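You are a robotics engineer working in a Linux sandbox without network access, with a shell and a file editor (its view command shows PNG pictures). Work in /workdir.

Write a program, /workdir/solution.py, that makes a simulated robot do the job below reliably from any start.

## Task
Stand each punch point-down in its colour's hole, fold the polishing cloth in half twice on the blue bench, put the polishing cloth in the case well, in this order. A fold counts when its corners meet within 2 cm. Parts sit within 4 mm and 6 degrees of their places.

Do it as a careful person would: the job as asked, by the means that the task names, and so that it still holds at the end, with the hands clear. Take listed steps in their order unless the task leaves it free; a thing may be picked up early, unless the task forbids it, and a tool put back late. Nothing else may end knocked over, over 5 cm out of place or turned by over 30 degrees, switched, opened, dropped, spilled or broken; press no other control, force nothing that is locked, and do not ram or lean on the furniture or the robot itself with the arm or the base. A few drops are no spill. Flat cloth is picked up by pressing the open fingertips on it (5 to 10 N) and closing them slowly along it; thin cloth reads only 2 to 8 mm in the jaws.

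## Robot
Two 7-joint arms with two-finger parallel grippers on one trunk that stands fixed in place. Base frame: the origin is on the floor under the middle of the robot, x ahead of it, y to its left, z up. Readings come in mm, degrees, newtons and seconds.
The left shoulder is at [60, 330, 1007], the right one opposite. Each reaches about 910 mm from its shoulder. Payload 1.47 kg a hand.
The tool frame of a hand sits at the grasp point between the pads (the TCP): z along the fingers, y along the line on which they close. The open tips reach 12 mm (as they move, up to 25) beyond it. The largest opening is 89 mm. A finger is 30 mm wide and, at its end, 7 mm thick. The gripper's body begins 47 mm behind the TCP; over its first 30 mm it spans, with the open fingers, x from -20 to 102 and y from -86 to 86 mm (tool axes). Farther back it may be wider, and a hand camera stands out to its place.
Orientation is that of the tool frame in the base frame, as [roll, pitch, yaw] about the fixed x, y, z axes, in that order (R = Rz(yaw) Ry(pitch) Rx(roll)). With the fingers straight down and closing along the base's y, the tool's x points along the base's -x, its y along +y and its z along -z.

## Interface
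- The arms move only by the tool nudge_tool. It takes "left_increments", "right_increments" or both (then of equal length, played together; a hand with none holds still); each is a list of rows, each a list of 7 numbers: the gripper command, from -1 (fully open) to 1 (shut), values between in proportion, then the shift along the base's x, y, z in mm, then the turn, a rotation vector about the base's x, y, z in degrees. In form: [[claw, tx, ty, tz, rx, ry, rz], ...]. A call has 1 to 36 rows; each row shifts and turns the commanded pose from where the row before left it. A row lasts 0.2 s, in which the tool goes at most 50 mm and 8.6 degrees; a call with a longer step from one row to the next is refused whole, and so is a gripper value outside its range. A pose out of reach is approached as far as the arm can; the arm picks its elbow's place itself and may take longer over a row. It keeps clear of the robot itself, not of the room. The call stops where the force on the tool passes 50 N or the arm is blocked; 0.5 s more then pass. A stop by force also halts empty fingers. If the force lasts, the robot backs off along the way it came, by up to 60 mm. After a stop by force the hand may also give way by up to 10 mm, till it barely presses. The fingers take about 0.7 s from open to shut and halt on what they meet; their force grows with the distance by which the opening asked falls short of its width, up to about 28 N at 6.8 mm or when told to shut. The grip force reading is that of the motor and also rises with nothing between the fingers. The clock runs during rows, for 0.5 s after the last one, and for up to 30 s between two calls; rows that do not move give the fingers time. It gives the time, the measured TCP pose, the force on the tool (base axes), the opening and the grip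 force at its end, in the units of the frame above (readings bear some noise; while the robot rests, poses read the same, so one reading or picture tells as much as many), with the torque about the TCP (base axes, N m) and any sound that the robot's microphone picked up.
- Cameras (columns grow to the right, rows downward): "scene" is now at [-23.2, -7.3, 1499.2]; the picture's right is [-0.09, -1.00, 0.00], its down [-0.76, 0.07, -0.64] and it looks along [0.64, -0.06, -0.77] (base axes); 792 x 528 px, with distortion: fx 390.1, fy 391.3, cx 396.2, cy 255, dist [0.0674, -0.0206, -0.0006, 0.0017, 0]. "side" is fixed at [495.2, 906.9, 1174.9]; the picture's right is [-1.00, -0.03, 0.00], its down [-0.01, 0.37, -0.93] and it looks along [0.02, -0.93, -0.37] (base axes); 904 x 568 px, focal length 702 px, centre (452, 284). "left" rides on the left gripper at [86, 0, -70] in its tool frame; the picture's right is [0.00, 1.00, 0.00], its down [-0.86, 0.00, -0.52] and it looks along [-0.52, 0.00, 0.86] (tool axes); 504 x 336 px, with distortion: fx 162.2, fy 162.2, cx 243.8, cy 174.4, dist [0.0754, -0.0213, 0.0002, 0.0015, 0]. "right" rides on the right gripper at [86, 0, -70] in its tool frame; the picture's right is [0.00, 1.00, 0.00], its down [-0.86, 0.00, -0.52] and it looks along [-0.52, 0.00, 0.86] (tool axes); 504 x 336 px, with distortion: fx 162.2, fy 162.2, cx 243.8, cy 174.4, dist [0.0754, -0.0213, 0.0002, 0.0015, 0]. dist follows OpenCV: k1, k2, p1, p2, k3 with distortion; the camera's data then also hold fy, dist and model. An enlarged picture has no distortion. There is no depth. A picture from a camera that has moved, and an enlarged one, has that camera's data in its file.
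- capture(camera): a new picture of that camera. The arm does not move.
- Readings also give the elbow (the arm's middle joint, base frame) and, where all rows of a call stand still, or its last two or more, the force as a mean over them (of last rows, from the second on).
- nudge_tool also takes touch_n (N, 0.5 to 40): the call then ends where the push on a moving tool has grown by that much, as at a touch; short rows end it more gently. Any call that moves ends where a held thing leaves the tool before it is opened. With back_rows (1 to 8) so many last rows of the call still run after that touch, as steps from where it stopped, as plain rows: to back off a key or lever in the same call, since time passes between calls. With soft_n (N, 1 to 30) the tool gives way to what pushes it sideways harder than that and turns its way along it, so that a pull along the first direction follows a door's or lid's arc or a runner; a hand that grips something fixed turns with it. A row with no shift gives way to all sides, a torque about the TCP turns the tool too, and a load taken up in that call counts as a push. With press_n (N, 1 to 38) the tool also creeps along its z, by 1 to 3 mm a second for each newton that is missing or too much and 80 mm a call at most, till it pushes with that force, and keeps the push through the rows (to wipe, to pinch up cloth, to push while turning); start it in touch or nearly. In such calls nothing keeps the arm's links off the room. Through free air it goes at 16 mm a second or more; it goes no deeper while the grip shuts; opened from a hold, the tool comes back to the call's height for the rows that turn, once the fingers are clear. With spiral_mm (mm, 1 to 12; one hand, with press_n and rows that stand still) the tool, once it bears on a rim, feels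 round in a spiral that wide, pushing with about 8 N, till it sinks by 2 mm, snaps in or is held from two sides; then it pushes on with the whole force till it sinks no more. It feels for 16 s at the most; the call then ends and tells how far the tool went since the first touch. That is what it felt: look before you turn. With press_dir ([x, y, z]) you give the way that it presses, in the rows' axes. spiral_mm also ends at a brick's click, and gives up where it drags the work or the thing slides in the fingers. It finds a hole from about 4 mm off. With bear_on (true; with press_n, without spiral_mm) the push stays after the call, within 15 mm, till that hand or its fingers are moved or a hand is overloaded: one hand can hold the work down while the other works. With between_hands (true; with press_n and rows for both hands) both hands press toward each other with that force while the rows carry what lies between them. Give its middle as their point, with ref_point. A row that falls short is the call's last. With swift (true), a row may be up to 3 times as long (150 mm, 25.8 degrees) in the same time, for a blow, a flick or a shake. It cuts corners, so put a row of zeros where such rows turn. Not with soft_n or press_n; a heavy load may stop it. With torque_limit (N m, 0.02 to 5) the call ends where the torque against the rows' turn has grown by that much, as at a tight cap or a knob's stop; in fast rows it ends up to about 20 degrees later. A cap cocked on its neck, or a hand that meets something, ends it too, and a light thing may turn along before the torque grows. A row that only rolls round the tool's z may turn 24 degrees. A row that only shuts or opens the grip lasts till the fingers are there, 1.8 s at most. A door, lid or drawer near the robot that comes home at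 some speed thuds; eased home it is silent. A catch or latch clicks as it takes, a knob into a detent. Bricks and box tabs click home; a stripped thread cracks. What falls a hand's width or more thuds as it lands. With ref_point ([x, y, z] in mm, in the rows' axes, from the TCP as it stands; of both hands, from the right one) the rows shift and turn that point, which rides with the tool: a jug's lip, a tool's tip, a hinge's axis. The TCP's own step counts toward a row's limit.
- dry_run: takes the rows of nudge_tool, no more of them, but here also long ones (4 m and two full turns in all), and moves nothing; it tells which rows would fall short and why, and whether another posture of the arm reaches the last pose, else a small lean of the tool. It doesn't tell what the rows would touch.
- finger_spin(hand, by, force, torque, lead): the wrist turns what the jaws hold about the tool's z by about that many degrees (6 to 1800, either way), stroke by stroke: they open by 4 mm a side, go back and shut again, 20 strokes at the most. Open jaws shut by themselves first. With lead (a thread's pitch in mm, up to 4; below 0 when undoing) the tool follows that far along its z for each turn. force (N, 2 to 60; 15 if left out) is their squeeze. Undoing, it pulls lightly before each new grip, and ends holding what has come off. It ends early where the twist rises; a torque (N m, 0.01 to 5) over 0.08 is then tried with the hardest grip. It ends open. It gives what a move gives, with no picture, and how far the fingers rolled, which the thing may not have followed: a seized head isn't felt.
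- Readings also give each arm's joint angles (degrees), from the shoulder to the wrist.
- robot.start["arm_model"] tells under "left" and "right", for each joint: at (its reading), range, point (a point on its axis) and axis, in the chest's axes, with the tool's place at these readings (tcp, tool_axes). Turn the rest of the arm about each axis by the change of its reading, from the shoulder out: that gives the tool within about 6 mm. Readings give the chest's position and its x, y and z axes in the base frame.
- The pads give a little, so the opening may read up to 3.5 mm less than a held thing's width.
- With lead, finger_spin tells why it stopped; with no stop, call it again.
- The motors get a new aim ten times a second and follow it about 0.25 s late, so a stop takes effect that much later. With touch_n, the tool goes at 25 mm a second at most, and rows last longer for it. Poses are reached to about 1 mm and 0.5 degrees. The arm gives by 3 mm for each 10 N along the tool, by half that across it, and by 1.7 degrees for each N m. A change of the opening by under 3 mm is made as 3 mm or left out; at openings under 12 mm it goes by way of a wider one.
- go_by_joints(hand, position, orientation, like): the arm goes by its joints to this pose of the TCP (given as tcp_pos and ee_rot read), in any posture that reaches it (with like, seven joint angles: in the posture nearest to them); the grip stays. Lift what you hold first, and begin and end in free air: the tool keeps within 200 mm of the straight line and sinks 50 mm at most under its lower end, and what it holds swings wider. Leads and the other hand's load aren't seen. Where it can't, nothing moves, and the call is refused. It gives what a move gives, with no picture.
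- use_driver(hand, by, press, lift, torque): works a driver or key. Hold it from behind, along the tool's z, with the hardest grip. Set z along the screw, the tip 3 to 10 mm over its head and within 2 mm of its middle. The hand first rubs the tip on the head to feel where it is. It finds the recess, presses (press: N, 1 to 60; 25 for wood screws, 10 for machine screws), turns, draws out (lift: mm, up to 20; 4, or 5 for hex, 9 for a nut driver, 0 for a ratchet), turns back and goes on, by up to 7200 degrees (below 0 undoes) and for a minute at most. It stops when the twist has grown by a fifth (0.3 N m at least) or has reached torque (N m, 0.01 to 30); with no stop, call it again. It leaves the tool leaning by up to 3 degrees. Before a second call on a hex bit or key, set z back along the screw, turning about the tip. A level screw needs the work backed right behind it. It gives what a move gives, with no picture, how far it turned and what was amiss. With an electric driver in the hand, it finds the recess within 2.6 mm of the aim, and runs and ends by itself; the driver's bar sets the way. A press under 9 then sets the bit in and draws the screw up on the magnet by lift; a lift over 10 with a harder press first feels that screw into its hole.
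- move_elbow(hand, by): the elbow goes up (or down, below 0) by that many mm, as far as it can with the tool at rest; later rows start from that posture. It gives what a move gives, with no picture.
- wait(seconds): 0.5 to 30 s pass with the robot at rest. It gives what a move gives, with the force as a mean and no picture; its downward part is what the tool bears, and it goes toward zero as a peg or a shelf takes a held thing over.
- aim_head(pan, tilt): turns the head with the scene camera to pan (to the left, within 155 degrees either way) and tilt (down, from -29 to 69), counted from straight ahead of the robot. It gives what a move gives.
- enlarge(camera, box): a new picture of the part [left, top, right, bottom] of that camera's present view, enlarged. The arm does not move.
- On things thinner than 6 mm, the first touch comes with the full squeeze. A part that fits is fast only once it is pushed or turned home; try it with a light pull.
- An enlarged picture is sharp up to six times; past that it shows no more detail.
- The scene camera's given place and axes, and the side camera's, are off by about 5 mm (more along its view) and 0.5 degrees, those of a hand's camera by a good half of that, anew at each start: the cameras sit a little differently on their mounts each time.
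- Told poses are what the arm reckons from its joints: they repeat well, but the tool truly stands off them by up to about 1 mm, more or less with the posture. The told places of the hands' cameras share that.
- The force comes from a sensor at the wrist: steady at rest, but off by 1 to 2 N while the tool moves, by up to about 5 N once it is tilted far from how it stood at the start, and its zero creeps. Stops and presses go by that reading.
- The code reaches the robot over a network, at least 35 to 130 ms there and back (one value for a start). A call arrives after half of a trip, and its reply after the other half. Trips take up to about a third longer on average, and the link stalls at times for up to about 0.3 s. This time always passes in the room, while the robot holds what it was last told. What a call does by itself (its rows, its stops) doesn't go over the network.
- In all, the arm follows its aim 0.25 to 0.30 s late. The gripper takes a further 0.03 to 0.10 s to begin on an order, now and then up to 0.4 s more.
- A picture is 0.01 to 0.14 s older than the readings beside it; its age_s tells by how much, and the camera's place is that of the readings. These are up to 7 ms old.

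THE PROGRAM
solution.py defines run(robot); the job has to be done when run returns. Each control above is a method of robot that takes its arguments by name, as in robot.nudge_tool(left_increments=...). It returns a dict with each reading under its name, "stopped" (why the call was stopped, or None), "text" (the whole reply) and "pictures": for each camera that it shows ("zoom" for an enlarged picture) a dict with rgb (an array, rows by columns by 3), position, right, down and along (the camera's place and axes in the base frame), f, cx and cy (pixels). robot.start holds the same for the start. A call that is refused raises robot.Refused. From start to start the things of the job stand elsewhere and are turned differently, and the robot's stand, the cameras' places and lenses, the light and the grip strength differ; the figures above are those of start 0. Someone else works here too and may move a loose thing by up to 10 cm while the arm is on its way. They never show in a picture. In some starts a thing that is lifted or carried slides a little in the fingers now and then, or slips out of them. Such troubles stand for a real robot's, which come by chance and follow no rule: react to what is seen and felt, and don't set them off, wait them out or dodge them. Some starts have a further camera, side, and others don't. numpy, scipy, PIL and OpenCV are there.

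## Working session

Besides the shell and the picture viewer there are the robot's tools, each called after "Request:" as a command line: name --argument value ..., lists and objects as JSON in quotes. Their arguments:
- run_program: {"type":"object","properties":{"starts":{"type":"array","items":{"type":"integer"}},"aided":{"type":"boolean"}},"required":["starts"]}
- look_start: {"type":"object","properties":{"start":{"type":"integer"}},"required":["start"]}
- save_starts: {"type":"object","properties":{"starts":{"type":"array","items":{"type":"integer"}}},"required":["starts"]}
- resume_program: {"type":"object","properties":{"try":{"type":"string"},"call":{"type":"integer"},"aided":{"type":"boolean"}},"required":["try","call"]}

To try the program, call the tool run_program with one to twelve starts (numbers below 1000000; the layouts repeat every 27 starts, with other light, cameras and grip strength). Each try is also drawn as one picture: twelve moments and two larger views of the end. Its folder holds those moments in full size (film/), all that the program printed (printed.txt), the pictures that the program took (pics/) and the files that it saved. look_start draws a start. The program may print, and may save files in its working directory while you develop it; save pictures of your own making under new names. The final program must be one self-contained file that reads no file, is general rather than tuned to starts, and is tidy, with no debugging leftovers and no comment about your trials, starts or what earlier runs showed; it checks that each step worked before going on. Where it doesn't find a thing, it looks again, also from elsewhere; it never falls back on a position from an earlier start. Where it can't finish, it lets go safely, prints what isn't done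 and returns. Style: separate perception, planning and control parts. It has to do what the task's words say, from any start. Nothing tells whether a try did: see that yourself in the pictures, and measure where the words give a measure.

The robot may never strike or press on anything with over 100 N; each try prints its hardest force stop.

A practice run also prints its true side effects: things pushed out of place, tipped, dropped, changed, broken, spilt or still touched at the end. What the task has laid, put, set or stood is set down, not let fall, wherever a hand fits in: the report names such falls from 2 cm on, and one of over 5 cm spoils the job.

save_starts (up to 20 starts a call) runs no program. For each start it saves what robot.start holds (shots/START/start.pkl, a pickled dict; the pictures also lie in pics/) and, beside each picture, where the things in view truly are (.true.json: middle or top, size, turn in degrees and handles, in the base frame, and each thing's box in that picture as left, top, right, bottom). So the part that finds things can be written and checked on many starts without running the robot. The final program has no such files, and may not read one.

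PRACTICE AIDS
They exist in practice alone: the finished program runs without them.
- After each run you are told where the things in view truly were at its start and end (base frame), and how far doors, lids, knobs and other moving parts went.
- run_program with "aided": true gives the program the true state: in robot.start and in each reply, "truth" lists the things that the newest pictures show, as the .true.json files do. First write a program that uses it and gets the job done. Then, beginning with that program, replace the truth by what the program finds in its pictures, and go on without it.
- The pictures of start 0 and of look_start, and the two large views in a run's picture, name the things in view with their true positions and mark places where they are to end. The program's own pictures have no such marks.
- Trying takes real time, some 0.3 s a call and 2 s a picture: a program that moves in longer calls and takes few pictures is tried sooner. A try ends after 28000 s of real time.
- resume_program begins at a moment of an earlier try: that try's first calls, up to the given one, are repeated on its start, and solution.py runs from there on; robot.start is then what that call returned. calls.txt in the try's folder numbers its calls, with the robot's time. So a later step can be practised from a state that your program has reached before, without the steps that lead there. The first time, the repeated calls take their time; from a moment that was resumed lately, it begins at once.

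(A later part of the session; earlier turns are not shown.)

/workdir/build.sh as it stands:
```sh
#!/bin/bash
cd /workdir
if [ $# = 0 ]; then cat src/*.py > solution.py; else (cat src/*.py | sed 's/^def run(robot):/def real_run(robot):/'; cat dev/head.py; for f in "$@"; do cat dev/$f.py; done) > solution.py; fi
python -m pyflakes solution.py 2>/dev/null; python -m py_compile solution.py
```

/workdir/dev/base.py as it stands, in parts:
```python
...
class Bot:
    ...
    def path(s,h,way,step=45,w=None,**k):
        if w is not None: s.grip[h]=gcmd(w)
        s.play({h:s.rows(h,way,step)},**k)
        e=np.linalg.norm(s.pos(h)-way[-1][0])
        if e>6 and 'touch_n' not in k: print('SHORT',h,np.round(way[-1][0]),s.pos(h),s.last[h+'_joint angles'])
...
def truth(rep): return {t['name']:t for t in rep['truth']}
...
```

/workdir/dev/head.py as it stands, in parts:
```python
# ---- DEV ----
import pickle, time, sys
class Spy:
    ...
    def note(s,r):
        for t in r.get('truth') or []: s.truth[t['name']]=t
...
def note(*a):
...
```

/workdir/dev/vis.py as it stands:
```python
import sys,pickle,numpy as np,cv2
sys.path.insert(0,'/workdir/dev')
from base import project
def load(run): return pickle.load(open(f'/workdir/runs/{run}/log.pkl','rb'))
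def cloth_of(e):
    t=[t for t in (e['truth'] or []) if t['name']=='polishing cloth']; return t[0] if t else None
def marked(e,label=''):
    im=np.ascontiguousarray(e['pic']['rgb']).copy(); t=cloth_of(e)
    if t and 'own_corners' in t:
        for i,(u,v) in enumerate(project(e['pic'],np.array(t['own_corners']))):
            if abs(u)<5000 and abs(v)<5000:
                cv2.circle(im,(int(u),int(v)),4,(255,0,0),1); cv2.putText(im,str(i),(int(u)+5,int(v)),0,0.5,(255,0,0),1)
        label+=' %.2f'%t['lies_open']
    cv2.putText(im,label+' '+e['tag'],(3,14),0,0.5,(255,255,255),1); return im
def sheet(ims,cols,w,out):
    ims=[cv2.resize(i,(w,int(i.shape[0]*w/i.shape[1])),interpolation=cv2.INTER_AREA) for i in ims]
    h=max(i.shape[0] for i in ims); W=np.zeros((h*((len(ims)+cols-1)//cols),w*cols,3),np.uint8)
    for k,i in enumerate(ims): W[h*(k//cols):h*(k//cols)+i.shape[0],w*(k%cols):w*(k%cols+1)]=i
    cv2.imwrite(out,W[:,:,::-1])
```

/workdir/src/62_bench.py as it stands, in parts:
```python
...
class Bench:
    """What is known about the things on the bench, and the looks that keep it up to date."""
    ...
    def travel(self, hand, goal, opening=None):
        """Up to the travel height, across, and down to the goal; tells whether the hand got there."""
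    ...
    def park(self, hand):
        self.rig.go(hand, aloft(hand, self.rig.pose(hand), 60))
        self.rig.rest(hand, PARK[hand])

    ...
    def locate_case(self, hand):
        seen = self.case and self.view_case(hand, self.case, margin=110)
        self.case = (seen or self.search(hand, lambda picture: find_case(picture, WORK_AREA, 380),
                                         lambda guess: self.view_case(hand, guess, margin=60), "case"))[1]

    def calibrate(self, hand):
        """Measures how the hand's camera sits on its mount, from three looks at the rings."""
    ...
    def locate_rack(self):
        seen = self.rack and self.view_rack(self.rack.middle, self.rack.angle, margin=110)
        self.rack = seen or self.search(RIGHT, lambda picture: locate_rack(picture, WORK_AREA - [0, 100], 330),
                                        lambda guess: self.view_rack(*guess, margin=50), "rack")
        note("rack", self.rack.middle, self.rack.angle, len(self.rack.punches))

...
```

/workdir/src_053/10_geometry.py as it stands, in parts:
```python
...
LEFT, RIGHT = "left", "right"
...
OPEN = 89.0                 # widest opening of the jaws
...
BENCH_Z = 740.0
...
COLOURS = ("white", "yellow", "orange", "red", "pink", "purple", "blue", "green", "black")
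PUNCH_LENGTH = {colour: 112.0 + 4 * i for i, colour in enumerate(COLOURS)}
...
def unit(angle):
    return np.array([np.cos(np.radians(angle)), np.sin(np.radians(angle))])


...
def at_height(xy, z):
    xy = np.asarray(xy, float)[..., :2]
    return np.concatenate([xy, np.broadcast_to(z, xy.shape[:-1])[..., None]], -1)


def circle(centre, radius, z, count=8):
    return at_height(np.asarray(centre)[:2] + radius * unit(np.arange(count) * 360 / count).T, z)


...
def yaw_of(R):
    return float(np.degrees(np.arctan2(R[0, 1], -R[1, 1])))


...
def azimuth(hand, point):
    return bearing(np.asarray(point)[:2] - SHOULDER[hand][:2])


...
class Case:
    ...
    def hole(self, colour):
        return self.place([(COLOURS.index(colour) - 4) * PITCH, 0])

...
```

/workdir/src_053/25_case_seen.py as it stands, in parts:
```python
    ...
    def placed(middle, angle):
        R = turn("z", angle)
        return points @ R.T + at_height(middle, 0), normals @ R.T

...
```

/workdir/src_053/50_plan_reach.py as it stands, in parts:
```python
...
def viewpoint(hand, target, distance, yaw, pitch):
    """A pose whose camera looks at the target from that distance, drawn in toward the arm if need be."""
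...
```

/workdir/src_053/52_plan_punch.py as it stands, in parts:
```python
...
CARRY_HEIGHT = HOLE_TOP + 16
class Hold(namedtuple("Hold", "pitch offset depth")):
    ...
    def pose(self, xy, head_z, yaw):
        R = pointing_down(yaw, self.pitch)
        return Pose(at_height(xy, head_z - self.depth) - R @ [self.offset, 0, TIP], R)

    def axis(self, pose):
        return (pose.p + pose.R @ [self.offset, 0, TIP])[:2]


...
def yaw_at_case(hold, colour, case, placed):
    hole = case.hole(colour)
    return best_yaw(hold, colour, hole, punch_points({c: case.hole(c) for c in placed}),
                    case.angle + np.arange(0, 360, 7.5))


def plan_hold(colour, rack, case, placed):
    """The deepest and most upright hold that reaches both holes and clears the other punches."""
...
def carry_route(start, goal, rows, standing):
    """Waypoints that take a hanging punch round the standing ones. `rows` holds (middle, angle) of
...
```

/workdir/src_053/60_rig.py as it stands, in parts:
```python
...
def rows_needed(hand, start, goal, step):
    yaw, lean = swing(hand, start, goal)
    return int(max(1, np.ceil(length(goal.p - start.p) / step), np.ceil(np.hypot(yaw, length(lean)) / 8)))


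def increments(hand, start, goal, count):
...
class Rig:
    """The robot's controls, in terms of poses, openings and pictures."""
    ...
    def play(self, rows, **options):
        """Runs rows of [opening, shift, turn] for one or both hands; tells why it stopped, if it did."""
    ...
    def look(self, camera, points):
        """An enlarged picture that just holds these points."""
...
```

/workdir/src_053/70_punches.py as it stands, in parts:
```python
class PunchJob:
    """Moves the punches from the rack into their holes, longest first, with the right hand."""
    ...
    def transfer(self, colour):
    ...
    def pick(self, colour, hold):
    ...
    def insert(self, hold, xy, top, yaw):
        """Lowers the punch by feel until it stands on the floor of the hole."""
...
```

Request:
run_program --starts '[54,62,60]' --aided true

```text
start 54: the program ran to its end; ended at 81 s after 50 calls; force stops 0; side effects: none; picture: runs/054_start54/film.png
truly, at the start (base frame, mm): gift case middle [584.0, 55.0, 771.0], turned -21.0 degrees; white grip punch middle [702.0, -238.0, 802.0], turned -95.0 degrees; yellow grip punch middle [579.0, -226.0, 804.0], turned -95.0 degrees; orange grip punch middle [764.0, -243.0, 806.0], turned -95.0 degrees; red grip punch middle [641.0, -232.0, 808.0], turned -95.0 degrees; pink grip punch middle [795.0, -246.0, 810.0], turned -95.0 degrees; purple grip punch middle [548.0, -223.0, 812.0], turned -95.0 degrees; blue grip punch middle [672.0, -235.0, 814.0], turned -95.0 degrees; green grip punch middle [734.0, -241.0, 816.0], turned -95.0 degrees; black grip punch middle [610.0, -229.0, 818.0], turned -95.0 degrees; polishing cloth middle [578.0, 357.0, 756.0], its own corners [[617.0, 404.0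, 741.0], [651.0, 302.0, 760.0], [620.0, 237.0, 741.0], [488.0, 411.0, 741.0]], 36% lying open; blue bench top [755.0, 150.0, 740.0], turned -90.0 degrees; case well top [577.0, 37.0, 746.0], turned -21.0 degrees
truly, at the end (base frame, mm): gift case middle [584.0, 55.0, 771.0], turned -21.0 degrees; white grip punch middle [703.0, -238.0, 802.0], turned -95.0 degrees; yellow grip punch middle [579.0, -226.0, 804.0], turned -95.0 degrees; orange grip punch middle [764.0, -243.0, 806.0], turned -95.0 degrees; red grip punch middle [641.0, -232.0, 808.0], turned -95.0 degrees; pink grip punch middle [795.0, -246.0, 810.0], turned -95.0 degrees; purple grip punch middle [548.0, -223.0, 812.0], turned -95.0 degrees; blue grip punch middle [672.0, -235.0, 814.0], turned -95.0 degrees; green grip punch middle [734.0, -241.0, 816.0], turned -95.0 degrees; black grip punch middle [647.0, 10.0, 752.0], turned 178.0 degrees; polishing cloth middle [578.0, 357.0, 756.0], its own corners [[617.0, 404.0, 741.0], [651.0, 302.0, 760.0], [620.0, 237.0, 741.0], [488.0, 411.0, 741.0]], 36% lying open; blue bench top [755.0, 150.0, 740.0], turned -90.0 degrees; case well top [577.0, 38.0, 746.0], turned -21.0 degrees
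#14 24 mount left [2.5, 1.5, 1.3, -0.3, 0.1, -0.1]
#25 42 mount right [2.2, 2.6, -4.7, 0.0, -0.1, -0.1]
#30 51 rack [670.0, -234.7] -5.1 9
#30 51 black Hold(pitch=30, offset=-6, depth=34)
#32 56  hover [0.3, -0.1]
#38 68 rack [669.9, -234.3] -5.0 8
#40 69 rack [670.0, -234.0] -5.2 8
#42 71 rack [669.9, -234.6] -5.0 8
#44 73 rack [669.8, -234.7] -5.1 8
#46 74 rack [670.1, -234.4] -5.1 8
Not done: the black punch does not stand in its hole
sim 81.0 real 136 calls 50

start 62: the program ran to its end; ended at 548 s after 307 calls; force stops 0; side effects: ps cloth on the floor; picture: runs/054_start62/film.png
truly, at the start (base frame, mm): gift case middle [686.0, -80.0, 771.0], turned 92.0 degrees; white grip punch middle [738.0, -379.0, 802.0], turned -80.0 degrees; yellow grip punch middle [616.0, -400.0, 804.0], turned -80.0 degrees; orange grip punch middle [799.0, -369.0, 806.0], turned -80.0 degrees; red grip punch middle [677.0, -390.0, 808.0], turned -80.0 degrees; pink grip punch middle [830.0, -364.0, 810.0], turned -80.0 degrees; purple grip punch middle [585.0, -406.0, 812.0], turned -80.0 degrees; blue grip punch middle [707.0, -385.0, 814.0], turned -80.0 degrees; green grip punch middle [768.0, -374.0, 816.0], turned -80.0 degrees; black grip punch middle [646.0, -395.0, 818.0], turned -80.0 degrees; polishing cloth middle [677.0, 242.0, 758.0], its own corners [[698.0, 310.0, 741.0], [770.0, 245.0, 741.0], [743.0, 148.0, 744.0], [597.0, 285.0, 741.0]], 35% lying open; blue bench top [855.0, 50.0, 740.0], turned -90.0 degrees; case well top [705.0, -79.0, 746.0], turned 92.0 degrees
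truly, at the end (base frame, mm): gift case middle [640.0, -53.0, 771.0], turned 100.0 degrees; white grip punch middle [568.0, -190.0, 802.0], turned -15.0 degrees; yellow grip punch middle [563.0, -160.0, 804.0], turned 8.0 degrees; orange grip punch middle [558.0, -129.0, 806.0], turned -171.0 degrees; red grip punch middle [553.0, -99.0, 808.0], turned 5.0 degrees; pink grip punch middle [548.0, -68.0, 810.0], turned 9.0 degrees; purple grip punch middle [542.0, -38.0, 812.0], turned 7.0 degrees; blue grip punch middle [537.0, -7.0, 814.0], turned -2.0 degrees; green grip punch middle [532.0, 24.0, 816.0], turned 2.0 degrees; black grip punch middle [527.0, 54.0, 818.0], turned -29.0 degrees; polishing cloth middle [429.0, -140.0, 11.0], its own corners [[431.0, -66.0, 10.0], [462.0, -57.0, 12.0], [373.0, -66.0, 1.0], [351.0, -56.0, 1.0]], 28% lying open; blue bench top [855.0, 50.0, 740.0], turned -90.0 degrees; case well top [659.0, -49.0, 746.0], turned 100.0 degrees
#119 196 yellow Hold(pitch=0, offset=0, depth=34)
#121 200  hover [0.3, -0.3]
#126 207  over 1 [0.8, 0.7] true foot 819.0 tilt 1
#128 211  insert 0.0 [-2.5, 1.3, 6.1]
#131 214  done [0.1, -0.6] yellow
#131 214 white Hold(pitch=5, offset=0, depth=34)
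#133 217  hover [0.2, -0.7]
#138 224  over 1 [-0.3, -0.4] true foot 817.0 tilt 1
#140 229  insert -0.1 [-1.0, 0.2, 1.3]
#143 231  done [0.0, -0.3] white
#156 253 missing ['white', 'yellow', 'orange', 'red', 'pink', 'purple', 'blue', 'green', 'black']
#160 262 missing ['white', 'yellow', 'orange', 'red', 'pink', 'purple', 'blue', 'green', 'black']
#172 279 cloth [671.2, 234.4] | open 0.35 top 58 d [97, 178, 200]  
#172 279 flat? 0.336 [159.5, 113.4, 146.9, 173.0]
#179 288 cloth [526.1, 364.3] | open 0.45 top 47 d [93, 191, 205]  
#179 288 corner [617.2, 282.5] 157.9 3.9
#186 307 cloth [650.3, 300.6] | open 0.66 top 16 d [200, 295, 414]  
#186 307 flat? 0.619 [286.2, 195.7, 212.1, 288.2]
#192 319 cloth [523.2, 364.6] | open 0.66 top 15 d [202, 293, 409]  
#192 319 corner [665.1, 378.3] 184.3 3.3
#199 337 cloth [651.0, 301.5] | open 0.98 top 10 d [287, 397, 422] [3, 1, 1, 2] 
#199 337 flat? 0.942 [283.7, 284.7, 280.3, 286.8]
#221 378 cloth [652.3, 302.0] | open 1.00 top 4 d [291, 408, 423] [4, 1, 1, 2] 
#221 378 tent [654.0, 302.7] -57.3 [16.0, 16.0, 19.0, 22.0, 21.0, 13.0, 11.0, 10.0]
#229 413  hold (2.4, 28.6) (2.7, 11.2)
#238 430 cloth [674.0, 262.3] | open 0.52 top 20 d [5, 11, 292, 294, 294, 296] [5, 1, 1, 4] 
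#238 430 folded? [1.5, 3.9] 0.968
#244 441 cloth [602.6, 594.7] | open 0.50 top 20 d [5, 12, 296, 298, 298, 300] [5, 1, 1, 4] 
#254 457 cloth [602.8, 593.4] | open 0.53 top 17 d [5, 10, 295, 296, 297, 298] [5, 1, 1, 5] 
#260 467 cloth [559.4, 599.1] | open 0.51 top 17 d [5, 11, 292, 292, 296, 297] [5, 1, -11, -7] 
#262 474  hold (3.6, 27.8)
#264 477  page 291.4 14.8 -2.5
#270 488 cloth [629.8, 599.0] | open 0.27 top 17 d [3, 3, 6, 13, 13, 13] 700,673,2 702,671,1 693,663,6 704,669,3 
#276 495 cloth [629.3, 599.0] | open 0.27 top 17 d [3, 3, 5, 12, 12, 12] 700,673,2 702,671,1 694,664,6 704,670,3 
#276 495 folded? [0.7, 3.7] 0.966
#276 495 lay right [9.7, 180.0, 9.1, 28.1, inf]
#282 509 cloth [462.9, -186.3] | open 0.20 top 62 d [3, 10, 10, 16, 22, 22] 537,-121,3 538,-123,1 527,-139,12 539,-130,8 
STOPPED 283 511.8 stopped in row 9 (left hand): the arm was blocked (hand on something outside); the commanded pose is now the measured one
Not done: the cloth is nowhere to be seen
sim 547.6 real 1297 calls 307

start 60: the program ran to its end; ended at 253 s after 161 calls; force stops 0; side effects: none; picture: runs/054_start60/film.png
truly, at the start (base frame, mm): gift case middle [690.0, 84.0, 771.0], turned 170.0 degrees; white grip punch middle [685.0, -225.0, 802.0], turned -106.0 degrees; yellow grip punch middle [566.0, -190.0, 804.0], turned -106.0 degrees; orange grip punch middle [745.0, -243.0, 806.0], turned -106.0 degrees; red grip punch middle [626.0, -208.0, 808.0], turned -106.0 degrees; pink grip punch middle [774.0, -251.0, 810.0], turned -106.0 degrees; purple grip punch middle [536.0, -181.0, 812.0], turned -106.0 degrees; blue grip punch middle [655.0, -216.0, 814.0], turned -106.0 degrees; green grip punch middle [715.0, -234.0, 816.0],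 turned -106.0 degrees; black grip punch middle [596.0, -199.0, 818.0], turned -106.0 degrees; polishing cloth middle [549.0, 434.0, 755.0], its own corners [[576.0, 501.0, 741.0], [627.0, 430.0, 741.0], [592.0, 311.0, 741.0], [461.0, 472.0, 741.0]], 38% lying open; blue bench top [755.0, 200.0, 740.0], turned -90.0 degrees; case well top [693.0, 103.0, 746.0], turned 170.0 degrees
truly, at the end (base frame, mm): gift case middle [690.0, 84.0, 771.0], turned 170.0 degrees; white grip punch middle [796.0, -30.0, 802.0], turned -100.0 degrees; yellow grip punch middle [765.0, -25.0, 804.0], turned -100.0 degrees; orange grip punch middle [735.0, -19.0, 806.0], turned -92.0 degrees; red grip punch middle [704.0, -13.0, 808.0], turned -100.0 degrees; pink grip punch middle [674.0, -8.0, 810.0], turned -110.0 degrees; purple grip punch middle [643.0, -3.0, 812.0], turned -112.0 degrees; blue grip punch middle [613.0, 3.0, 814.0], turned -88.0 degrees; green grip punch middle [582.0, 8.0, 816.0], turned -97.0 degrees; black grip punch middle [551.0, 13.0, 818.0], turned -75.0 degrees; polishing cloth middle [549.0, 434.0, 755.0], its own corners [[576.0, 501.0, 741.0], [627.0, 430.0, 741.0], [592.0, 311.0, 741.0], [461.0, 472.0, 741.0]], 38% lying open; blue bench top [755.0, 200.0, 740.0], turned -90.0 degrees; case well top [693.0, 103.0, 746.0], turned 170.0 degrees
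#14 27 mount left [-1.0, 0.1, 3.3, -0.1, -0.1, -0.2]
#25 45 mount right [-0.7, 0.4, -2.8, -0.1, -0.1, 0.1]
#30 53 rack [655.4, -216.2] -16.7 9
#30 53 black Hold(pitch=0, offset=0, depth=34)
#32 57  hover [0.1, -0.4]
#37 65  over 2 [-0.9, -1.0] true foot 818.0 tilt 0
#39 69  insert -0.3 [-0.7, -0.4, 4.7]
#42 72  done [0.7, 0.0] black
#42 72 green Hold(pitch=0, offset=0, depth=34)
#44 74  hover [-0.2, 0.0]
#49 83  over 3 [0.7, 0.3] true foot 818.0 tilt 0
#51 88  insert -0.2 [-2.0, -1.2, 5.4]
#54 91  done [-0.4, 0.2] green
#54 91 blue Hold(pitch=0, offset=0, depth=34)
#56 94  hover [0.2, -0.5]
#61 102  over 2 [0.0, 0.3] true foot 820.0 tilt 1
#63 106  insert -1.4 [-0.6, -0.3, 3.5]
#66 108  done [0.2, 0.0] blue
#66 108 purple Hold(pitch=5, offset=0, depth=34)
#68 111  hover [-0.3, -0.9]
#73 118  over 1 [-0.2, 0.5] true foot 818.0 tilt 1
#75 122  insert 0.1 [-0.2, -0.2, 1.3]
#78 124  done [-0.5, -0.3] purple
#78 124 pink Hold(pitch=15, offset=-6, depth=34)
#80 128  hover [0.6, 0.6]
#85 136  over 2 [0.8, -0.3] true foot 818.0 tilt 1
#87 140  insert 0.1 [-1.3, -0.7, 4.3]
#90 143  done [-0.3, -0.1] pink
#90 143 red Hold(pitch=15, offset=-6, depth=34)
#92 146  hover [0.2, -0.5]
#97 154  over 1 [-0.2, 0.2] true foot 819.0 tilt 1
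#99 158  insert -0.2 [-0.9, -0.4, 2.4]
#102 160  done [-0.3, 0.1] red
#102 160 orange Hold(pitch=20, offset=-11, depth=34)
#104 163  hover [0.3, 0.2]
#109 171  over 1 [0.4, 0.2] true foot 819.0 tilt 1
#111 176  insert 0.1 [-1.8, -0.6, 4.3]
#114 178  done [-0.2, -0.1] orange
#114 178 yellow Hold(pitch=25, offset=0, depth=34)
#116 182  hover [0.1, -0.5]
#121 190  over 2 [-1.0, -0.3] true foot 818.0 tilt 1
#123 195  insert -0.5 [-0.4, -0.2, 3.4]
#126 197  done [1.0, -0.1] yellow
#126 197 white Hold(pitch=35, offset=-6, depth=28)
#128 200  hover [0.5, -0.1]
#133 207  over 1 [0.2, 0.1] true foot 819.0 tilt 1
#135 212  insert -0.4 [-1.9, -0.4, 3.4]
#138 214  done [0.8, 0.4] white
Not done: the case is nowhere to be seen
sim 253.0 real 382 calls 161
```

```bash
cd /workdir; sed -n 30,40p runs/054_start54/calls.txt; head -40 runs/054_start62/printed.txt | cut -c1-200; python - <<'EOF'
import sys; sys.path.insert(0,'dev')
from vis import *
ims=[]
for r in ('054_start60','054_start62'):
    L=load(r)
    ims+=[marked(e,r[9:]+' #%d'%e['n']) for e in L if e['n']>(139 if r.endswith('60') else 144) and e['n']<162][:6]
sheet(ims,4,400,'v/a.png')
L=load('054_start62'); last=None
for e in L:
    for t in e['truth'] or []:
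        if t['name']=='gift case' and t['centre']!=last: print(e['n'],e['tag'],e['state']['time_s'],t['centre'],t['yaw']); last=t['centre']
EOF
```

```text
30 51.0 s enlarge
31 55.8 s nudge_tool
32 55.9 s enlarge
33 58.5 s nudge_tool
34 59.6 s nudge_tool
35 61.6 s nudge_tool
36 64.6 s nudge_tool
37 67.7 s nudge_tool
38 67.8 s enlarge
39 69.4 s nudge_tool
40 69.4 s enlarge
#14 26 mount left [1.6, -0.2, 0.2, -0.0, 0.2, 0.3]
#25 45 mount right [-2.3, -0.3, 4.0, 0.1, -0.1, 0.0]
#30 54 rack [706.8, -384.8] 9.7 9
#30 54 black Hold(pitch=0, offset=0, depth=34)
#32 59  hover [0.2, -0.3]
#37 67  over 1 [-0.7, -0.9] true foot 818.0 tilt 0
#39 72  insert -0.5 [0.1, 1.0, 3.7]
#42 74  done [0.7, 0.0] black
#42 74 green Hold(pitch=10, offset=0, depth=34)
#44 78  hover [0.5, -0.5]
#49 86  over 1 [1.1, 0.6] true foot 818.0 tilt 0
#51 91  insert 0.1 [-1.8, -0.9, 5.5]
#54 93  done [0.6, -0.1] green
#54 93 blue Hold(pitch=0, offset=0, depth=34)
#56 96  hover [0.4, -0.5]
#61 105  over 1 [0.0, -0.3] true foot 818.0 tilt 0
#63 110  insert 0.2 [-2.0, 0.3, 5.7]
#66 113  done [0.1, -0.1] blue
#66 113 purple Hold(pitch=0, offset=0, depth=34)
#68 116  hover [0.5, -0.6]
#73 125  over 1 [-0.4, 0.0] true foot 818.0 tilt 0
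#75 130  insert 0.3 [-0.3, 0.2, 1.6]
#78 132  done [0.5, -0.3] purple
#78 132 pink Hold(pitch=25, offset=-6, depth=34)
#80 135  hover [0.5, 0.1]
#85 142  over 2 None true foot 820.0 tilt 0
#90 149  over 1 [-0.6, 0.3] true foot 820.0 tilt 0
#92 154  insert -2.1 [-0.7, -0.1, 2.7]
#95 156  done [0.8, 0.3] pink
#95 156 red Hold(pitch=0, offset=0, depth=34)
#97 160  hover [0.0, 0.0]
#102 170  over 1 [0.9, -1.0] true foot 817.0 tilt 1
#104 174  insert -1.4 [-3.2, 1.4, 3.8]
#107 176  done [-0.6, -0.2] red
#107 176 orange Hold(pitch=20, offset=-11, depth=34)
#109 180  hover [0.8, -0.8]
#114 190  over 1 [-1.1, -0.2] true foot 818.0 tilt 1
#116 194  insert 0.0 [-0.3, -0.3, 1.2]
#119 196  done [0.7, 0.6] orange
#119 196 yellow Hold(pitch=0, offset=0, depth=34)
5 overviews 8.6 [686.0, -80.0, 771.0] 92.0
282 offer 508.7 [663.0, -280.0, 771.0] 119.0
288 offer 519.2 [640.0, -53.0, 771.0] 100.0
```

View /workdir/v/a.png

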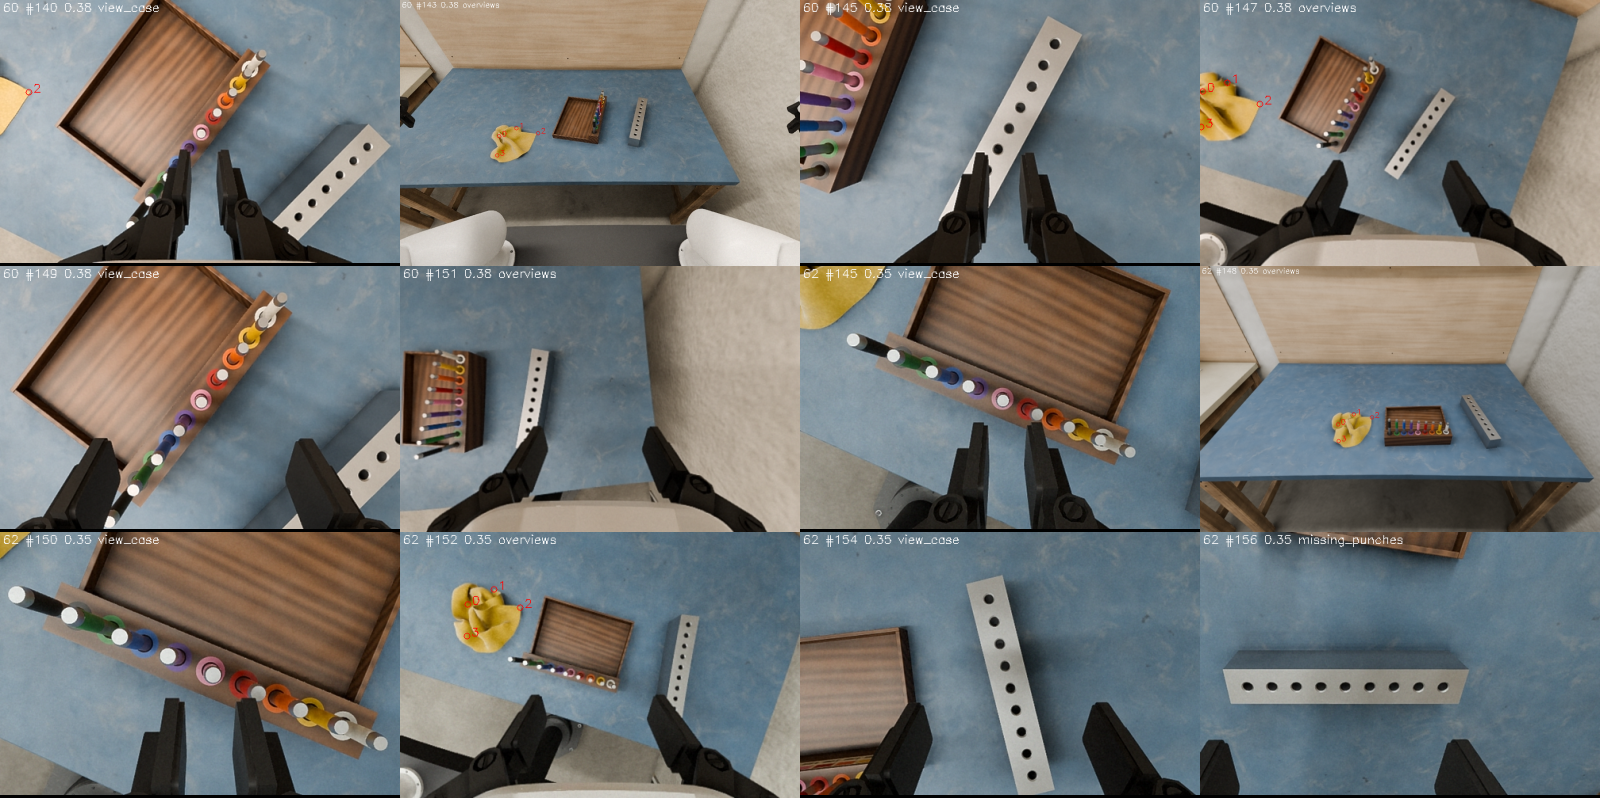

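View /workdir/runs/054_start54/film.png

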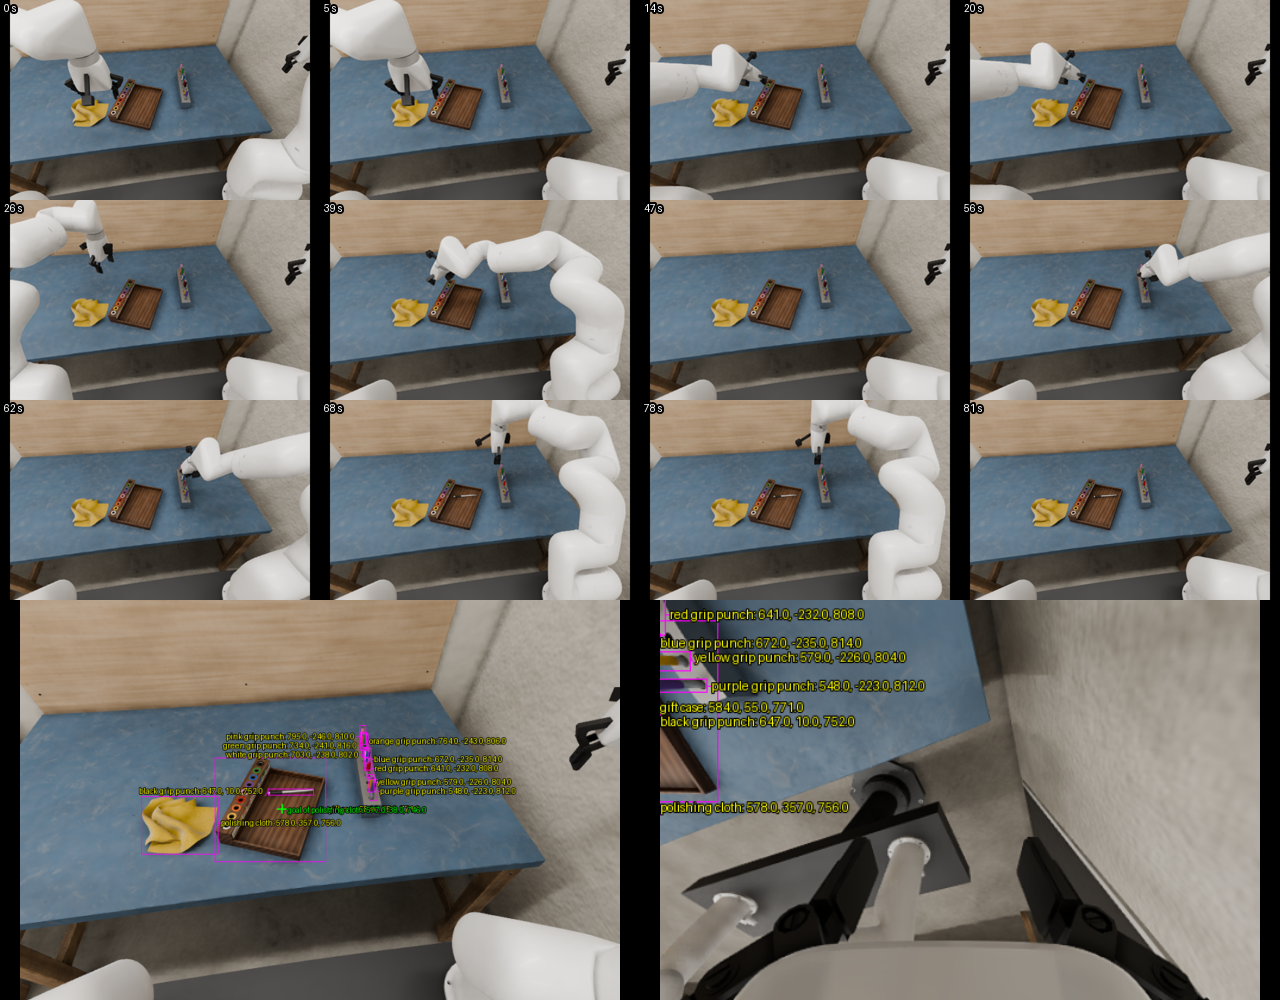

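```bash
cd /workdir; cat > dev/d1.py <<'EOF'
def above(rig,b,xy,off,h,r):
    yaw=azimuth(RIGHT,xy); t=at_height(np.asarray(xy)+off-0.27*h*unit(yaw),BENCH_Z)
    b.travel(RIGHT,viewpoint(RIGHT,t,h*1.04,yaw,15),OPEN); return rig.look(RIGHT,np.r_[circle(xy,r,BENCH_Z),circle(xy,r*.7,BENCH_Z+60)])
def drop(S,rig,b,J,colour,rng):
    hold=plan_hold(colour,b.rack,b.case,b.placed)
    if not J.pick(colour,hold): return
    carried=CARRY_HEIGHT+PUNCH_LENGTH[colour]; case=b.case; yaw=yaw_at_case(hold,colour,case,b.placed)[1]
    standing=[xy for c,xy in b.rack.punches.items() if c!=colour and c not in b.placed]+[case.hole(c) for c in b.placed]
    route=carry_route(hold.axis(rig.pose(RIGHT)),case.hole(colour),[b.rack[:2],(case.middle,case.angle)],standing)
    yaws=[yaw_of(rig.pose(RIGHT).R)]*(len(route)>2)+[yaw]*len(route)
    rows=[]; at=rig.pose(RIGHT)
    for xy,y in zip(route,yaws):
        g=hold.pose(xy,carried,y); rows+=increments(RIGHT,at,g,rows_needed(RIGHT,at,g,35)); at=g
    k=rng.integers(0,max(1,len(rows)-1)); rig.play({RIGHT:[[0 if i<k else 22,*r] for i,r in enumerate(rows[:k+3])]})
    return hold.axis(rig.pose(RIGHT))
def trial(S):
    rig=Rig(S); b=Bench(rig); b.park(LEFT); b.locate_case(RIGHT); b.calibrate(RIGHT); b.locate_rack(); J=PunchJob(rig,b)
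    rng=np.random.default_rng(int(abs(S.start['right_tcp_pos'][0]*10))); odd=rng.integers(2)
    for i,colour in enumerate(COLOURS[::-1]):
        if (i+odd)%3==2:
            if J.transfer(colour): b.placed.append(colour)
            continue
        xy=drop(S,rig,b,J,colour,rng)
        if xy is None: continue
        b.rack.punches.pop(colour)
        for off in (-80,80):
            S.tag='far '+colour; above(rig,b,xy,off*unit(azimuth(RIGHT,xy)+90),400,240)
        t=S.truth[colour+' grip punch']; note('fell',colour,xy,t)
        for off in (-70,70):
            S.tag='near '+colour; above(rig,b,np.array(t['centre'][:2]),off*unit(azimuth(RIGHT,xy)+90),300,100)
        S.tag=''
EOF
sed -i 's/        if isinstance(x,str) and x in COLOURS and x+. grip punch. in S.truth and a\[0\]==. over.:/        if a[0] in (" hover"," insert"," done") and not VERBOSE: return\n&/' dev/head.py; sed -i 's/^import pickle, time, sys/&\nVERBOSE=False/' dev/head.py; ./build.sh d1
```

```text
(no output)
```

Request:
run_program --starts '[55,57,64]' --aided true

```text
start 55: the program ran to its end; ended at 189 s after 139 calls; force stops 0; side effects: none; picture: runs/055_start55/film.png
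truly, at the start (base frame, mm): gift case middle [700.0, -64.0, 771.0], turned -178.0 degrees; white grip punch middle [534.0, -375.0, 802.0], turned -96.0 degrees; yellow grip punch middle [411.0, -361.0, 804.0], turned -96.0 degrees; orange grip punch middle [595.0, -382.0, 806.0], turned -96.0 degrees; red grip punch middle [472.0, -368.0, 808.0], turned -96.0 degrees; pink grip punch middle [626.0, -385.0, 810.0], turned -96.0 degrees; purple grip punch middle [380.0, -357.0, 812.0], turned -96.0 degrees; blue grip punch middle [503.0, -371.0, 814.0], turned -96.0 degrees; green grip punch middle [565.0, -378.0, 816.0], turned -96.0 degrees; black grip punch middle [441.0, -364.0, 818.0], turned -96.0 degrees; polishing cloth middle [505.0, 219.0, 756.0], its own corners [[506.0, 284.0, 741.0], [586.0, 242.0, 741.0], [605.0, 127.0, 741.0], [384.0, 217.0, 741.0]], 38% lying open; blue bench top [755.0, 50.0, 740.0], turned -90.0 degrees; case well top [699.0, -45.0, 746.0], turned -178.0 degrees; tempering block middle [503.0, -371.0, 771.0], turned -6.0 degrees
truly, at the end (base frame, mm): gift case middle [700.0, -63.0, 771.0], turned -178.0 degrees; white grip punch middle [827.0, -153.0, 802.0], turned -80.0 degrees; yellow grip punch middle [596.0, -350.0, 749.0], turned 81.0 degrees; orange grip punch middle [596.0, -382.0, 806.0], turned -81.0 degrees; red grip punch middle [734.0, -156.0, 808.0], turned -72.0 degrees; pink grip punch middle [757.0, -292.0, 746.0], turned -22.0 degrees; purple grip punch middle [562.0, -246.0, 746.0], turned -68.0 degrees; blue grip punch middle [641.0, -159.0, 814.0], turned -73.0 degrees; green grip punch middle [639.0, -252.0, 746.0], turned 140.0 degrees; black grip punch middle [608.0, -312.0, 746.0], turned -62.0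 degrees; polishing cloth middle [505.0, 219.0, 756.0], its own corners [[506.0, 284.0, 741.0], [586.0, 242.0, 741.0], [605.0, 127.0, 741.0], [384.0, 217.0, 741.0]], 38% lying open; blue bench top [755.0, 50.0, 740.0], turned -90.0 degrees; case well top [700.0, -44.0, 746.0], turned -178.0 degrees; tempering block middle [503.0, -371.0, 771.0], turned -6.0 degrees
#14 25 mount right [1.1, -0.1, -1.6, -0.3, 0.1, -0.0]
#19 34 rack [503.1, -370.6] -6.2 9
#29 49 fell black [580.4, -162.6] {'name': 'black grip punch', 'centre': [605.0, -308.0, 746.0], 'size': [12.0, 12.0, 144.0], 'yaw': -58.0, 'tilt': 90, 'foot_top_z': [738.0, 754.0]}
#43 67 fell green [611.5, -161.3] {'name': 'green grip punch', 'centre': [641.0, -253.0, 746.0], 'size': [12.0, 12.0, 140.0], 'yaw': 141.0, 'tilt': 90, 'foot_top_z': [738.0, 754.0]}
#47 71 blue Hold(pitch=0, offset=0, depth=34)
#54 81  over 2 [0.0, 0.8] true foot 820.0 tilt 0
#69 102 fell purple [577.5, -239.8] {'name': 'purple grip punch', 'centre': [562.0, -246.0, 746.0], 'size': [12.0, 12.0, 132.0], 'yaw': -68.0, 'tilt': 90, 'foot_top_z': [738.0, 754.0]}
#83 118 fell pink [703.3, -156.2] {'name': 'pink grip punch', 'centre': [757.0, -292.0, 746.0], 'size': [12.0, 12.0, 128.0], 'yaw': -22.0, 'tilt': 90, 'foot_top_z': [738.0, 754.0]}
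#87 122 red Hold(pitch=10, offset=0, depth=34)
#94 134  over 1 [0.8, -0.8] true foot 818.0 tilt 1
#109 152 fell orange [660.5, -313.6] {'name': 'orange grip punch', 'centre': [596.0, -382.0, 806.0], 'size': [12.0, 12.0, 120.0], 'yaw': -81.0, 'tilt': 2, 'foot_top_z': [746.0, 866.0]}
#123 170 fell yellow [620.1, -272.9] {'name': 'yellow grip punch', 'centre': [596.0, -350.0, 749.0], 'size': [12.0, 12.0, 116.0], 'yaw': 81.0, 'tilt': 94, 'foot_top_z': [737.0, 761.0]}
#127 173 white Hold(pitch=25, offset=0, depth=34)
#134 183  over 1 [0.9, -0.7] true foot 818.0 tilt 0
sim 189.2 real 259 calls 139

start 57: the program ran to its end; ended at 207 s after 139 calls; force stops 0; side effects: none; picture: runs/055_start57/film.png
truly, at the start (base frame, mm): gift case middle [640.0, -72.0, 771.0], turned 76.0 degrees; white grip punch middle [606.0, -349.0, 802.0], turned -80.0 degrees; yellow grip punch middle [484.0, -370.0, 804.0], turned -80.0 degrees; orange grip punch middle [667.0, -339.0, 806.0], turned -80.0 degrees; red grip punch middle [545.0, -360.0, 808.0], turned -80.0 degrees; pink grip punch middle [697.0, -334.0, 810.0], turned -80.0 degrees; purple grip punch middle [453.0, -375.0, 812.0], turned -80.0 degrees; blue grip punch middle [575.0, -354.0, 814.0], turned -80.0 degrees; green grip punch middle [636.0, -344.0, 816.0], turned -80.0 degrees; black grip punch middle [514.0, -365.0, 818.0], turned -80.0 degrees; polishing cloth middle [538.0, 262.0, 760.0], its own corners [[563.0, 316.0, 741.0], [599.0, 234.0, 776.0], [597.0, 149.0, 741.0], [429.0, 305.0, 741.0]], 34% lying open; blue bench top [805.0, 50.0, 740.0], turned -90.0 degrees; case well top [658.0, -77.0, 746.0], turned 76.0 degrees
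truly, at the end (base frame, mm): gift case middle [640.0, -72.0, 771.0], turned 76.0 degrees; white grip punch middle [519.0, -171.0, 802.0], turned -63.0 degrees; yellow grip punch middle [544.0, -275.0, 746.0], turned -4.0 degrees; orange grip punch middle [687.0, -190.0, 762.0], turned -81.0 degrees; red grip punch middle [541.0, -80.0, 808.0], turned -55.0 degrees; pink grip punch middle [607.0, -189.0, 752.0], turned 68.0 degrees; purple grip punch middle [498.0, -261.0, 746.0], turned 163.0 degrees; blue grip punch middle [563.0, 10.0, 814.0], turned -48.0 degrees; green grip punch middle [666.0, -14.0, 752.0], turned -15.0 degrees; black grip punch middle [629.0, 291.0, 746.0], turned 141.0 degrees; polishing cloth middle [537.0, 262.0, 760.0], its own corners [[563.0, 316.0, 741.0], [593.0, 235.0, 777.0], [597.0, 151.0, 741.0], [429.0, 305.0, 741.0]], 34% lying open; blue bench top [805.0, 50.0, 740.0], turned -90.0 degrees; case well top [658.0, -77.0, 746.0], turned 76.0 degrees; tempering block middle [575.0, -354.0, 771.0], turned 10.0 degrees
#14 26 mount right [-3.2, -2.7, 2.6, 0.1, -0.1, -0.0]
#19 35 rack [575.1, -354.1] 9.5 9
#29 52 fell black [578.5, 70.8] {'name': 'black grip punch', 'centre': [629.0, 291.0, 746.0], 'size': [12.0, 12.0, 144.0], 'yaw': 141.0, 'tilt': 90, 'foot_top_z': [738.0, 754.0]}
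#43 72 fell green [576.4, 7.7] {'name': 'green grip punch', 'centre': [666.0, -14.0, 752.0], 'size': [12.0, 12.0, 140.0], 'yaw': -15.0, 'tilt': 90, 'foot_top_z': [744.0, 760.0]}
#47 76 blue Hold(pitch=0, offset=0, depth=34)
#54 87  over 1 [-0.1, -0.8] true foot 818.0 tilt 0
#69 111 fell purple [523.0, -114.7] {'name': 'purple grip punch', 'centre': [495.0, -259.0, 746.0], 'size': [12.0, 12.0, 132.0], 'yaw': -17.0, 'tilt': 90, 'foot_top_z': [738.0, 754.0]}
#83 130 fell pink [593.8, -134.7] {'name': 'pink grip punch', 'centre': [589.0, -188.0, 780.0], 'size': [12.0, 12.0, 128.0], 'yaw': -36.0, 'tilt': 60, 'foot_top_z': [743.0, 818.0]}
#87 135 red Hold(pitch=0, offset=0, depth=34)
#94 146  over 1 [0.2, 0.2] true foot 819.0 tilt 0
#109 167 fell orange [550.2, -139.8] {'name': 'orange grip punch', 'centre': [687.0, -190.0, 762.0], 'size': [12.0, 12.0, 120.0], 'yaw': -81.0, 'tilt': 100, 'foot_top_z': [744.0, 779.0]}
#123 186 fell yellow [526.8, -140.8] {'name': 'yellow grip punch', 'centre': [544.0, -275.0, 746.0], 'size': [12.0, 12.0, 116.0], 'yaw': -4.0, 'tilt': 90, 'foot_top_z': [737.0, 754.0]}
#127 190 white Hold(pitch=0, offset=0, depth=34)
#134 200  over 1 [0.4, 0.1] true foot 819.0 tilt 1
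sim 206.9 real 293 calls 139

start 64: the program ran to its end; ended at 199 s after 128 calls; force stops 1, the hardest at 50 N; side effects: ps punch5 on the floor; picture: runs/055_start64/film.png
truly, at the start (base frame, mm): gift case middle [736.0, -103.0, 771.0], turned 33.0 degrees; white grip punch middle [686.0, -450.0, 802.0], turned -108.0 degrees; yellow grip punch middle [568.0, -412.0, 804.0], turned -108.0 degrees; orange grip punch middle [745.0, -470.0, 806.0], turned -108.0 degrees; red grip punch middle [627.0, -431.0, 808.0], turned -108.0 degrees; pink grip punch middle [775.0, -479.0, 810.0], turned -108.0 degrees; purple grip punch middle [539.0, -402.0, 812.0], turned -108.0 degrees; blue grip punch middle [657.0, -441.0, 814.0], turned -108.0 degrees; green grip punch middle [716.0, -460.0, 816.0], turned -108.0 degrees; black grip punch middle [598.0, -422.0, 818.0], turned -108.0 degrees; polishing cloth middle [514.0, 233.0, 755.0], its own corners [[527.0, 286.0, 742.0], [600.0, 268.0, 742.0], [607.0, 158.0, 741.0], [377.0, 210.0, 741.0]], 40% lying open; blue bench top [755.0, 0.0, 740.0], turned -90.0 degrees; case well top [746.0, -119.0, 746.0], turned 33.0 degrees; tempering block middle [657.0, -441.0, 771.0], turned -18.0 degrees
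truly, at the end (base frame, mm): gift case middle [736.0, -103.0, 771.0], turned 33.0 degrees; white grip punch middle [580.0, -93.0, 802.0], turned -75.0 degrees; yellow grip punch middle [593.0, -120.0, 769.0], turned -65.0 degrees; orange grip punch middle [674.0, -230.0, 762.0], turned 3.0 degrees; red grip punch middle [658.0, -42.0, 808.0], turned -75.0 degrees; pink grip punch middle [775.0, -479.0, 810.0], turned -108.0 degrees; purple grip punch middle [48.0, -934.0, 6.0], turned 1.0 degrees; blue grip punch middle [736.0, 9.0, 814.0], turned -64.0 degrees; green grip punch middle [741.0, -186.0, 763.0], turned 149.0 degrees; black grip punch middle [611.0, -239.0, 765.0], turned -36.0 degrees; polishing cloth middle [514.0, 233.0, 755.0], its own corners [[527.0, 286.0, 742.0], [600.0, 268.0, 742.0], [607.0, 158.0, 741.0], [377.0, 210.0, 741.0]], 40% lying open; case well top [746.0, -119.0, 746.0], turned 33.0 degrees; tempering block middle [657.0, -441.0, 771.0], turned -18.0 degrees
#14 27 mount right [1.4, -0.6, -2.6, 0.1, 0.0, -0.0]
#19 36 rack [656.6, -440.5] -18.0 9
#29 52 fell black [687.8, -203.7] {'name': 'black grip punch', 'centre': [611.0, -238.0, 765.0], 'size': [12.0, 12.0, 144.0], 'yaw': -36.0, 'tilt': 74, 'foot_top_z': [738.0, 791.0]}
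#43 72 fell green [743.3, -182.9] {'name': 'green grip punch', 'centre': [741.0, -186.0, 763.0], 'size': [12.0, 12.0, 140.0], 'yaw': 151.0, 'tilt': 100, 'foot_top_z': [743.0, 783.0]}
#47 76 blue Hold(pitch=20, offset=0, depth=34)
#54 88  over 1 [0.6, 0.1] true foot 818.0 tilt 1
#69 108 fell purple [619.1, -219.5] {'name': 'purple grip punch', 'centre': [48.0, -934.0, 6.0], 'size': [12.0, 12.0, 132.0], 'yaw': 1.0, 'tilt': 90, 'foot_top_z': [-2.0, 14.0]}
STOPPED 70 113.4 stopped in row 20 (right hand): the force on the tool passed its limit at 50 N (the readings are from after the stop); the commanded pose is now the m
#76 122 red Hold(pitch=0, offset=0, depth=34)
#83 133  over 1 [-1.1, -0.1] true foot 820.0 tilt 1
#98 158 fell orange [684.8, -247.8] {'name': 'orange grip punch', 'centre': [674.0, -230.0, 762.0], 'size': [12.0, 12.0, 120.0], 'yaw': 3.0, 'tilt': 101, 'foot_top_z': [744.0, 780.0]}
#112 177 fell yellow [600.3, -142.8] {'name': 'yellow grip punch', 'centre': [593.0, -120.0, 769.0], 'size': [12.0, 12.0, 116.0], 'yaw': -65.0, 'tilt': 109, 'foot_top_z': [744.0, 795.0]}
#116 180 white Hold(pitch=0, offset=0, depth=34)
#123 192  over 1 [-0.1, 0.6] true foot 818.0 tilt 0
sim 199.2 real 274 calls 128
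```

```bash
cd /workdir; python - <<'EOF'
import sys; sys.path.insert(0,'dev')
from vis import *
ims=[]
for r in ('055_start55','055_start57','055_start64'):
    L=[e for e in load(r) if e['tag'].startswith('near')][::2]
    ims+=[marked(e,r[9:]) for e in L]
sheet(ims,5,330,'v/a.png')
L=[e for e in load('055_start57') if e['tag'].startswith('far')]
sheet([marked(e) for e in L[::3]],2,700,'v/b.png')
EOF
```

```text
(no output)
```

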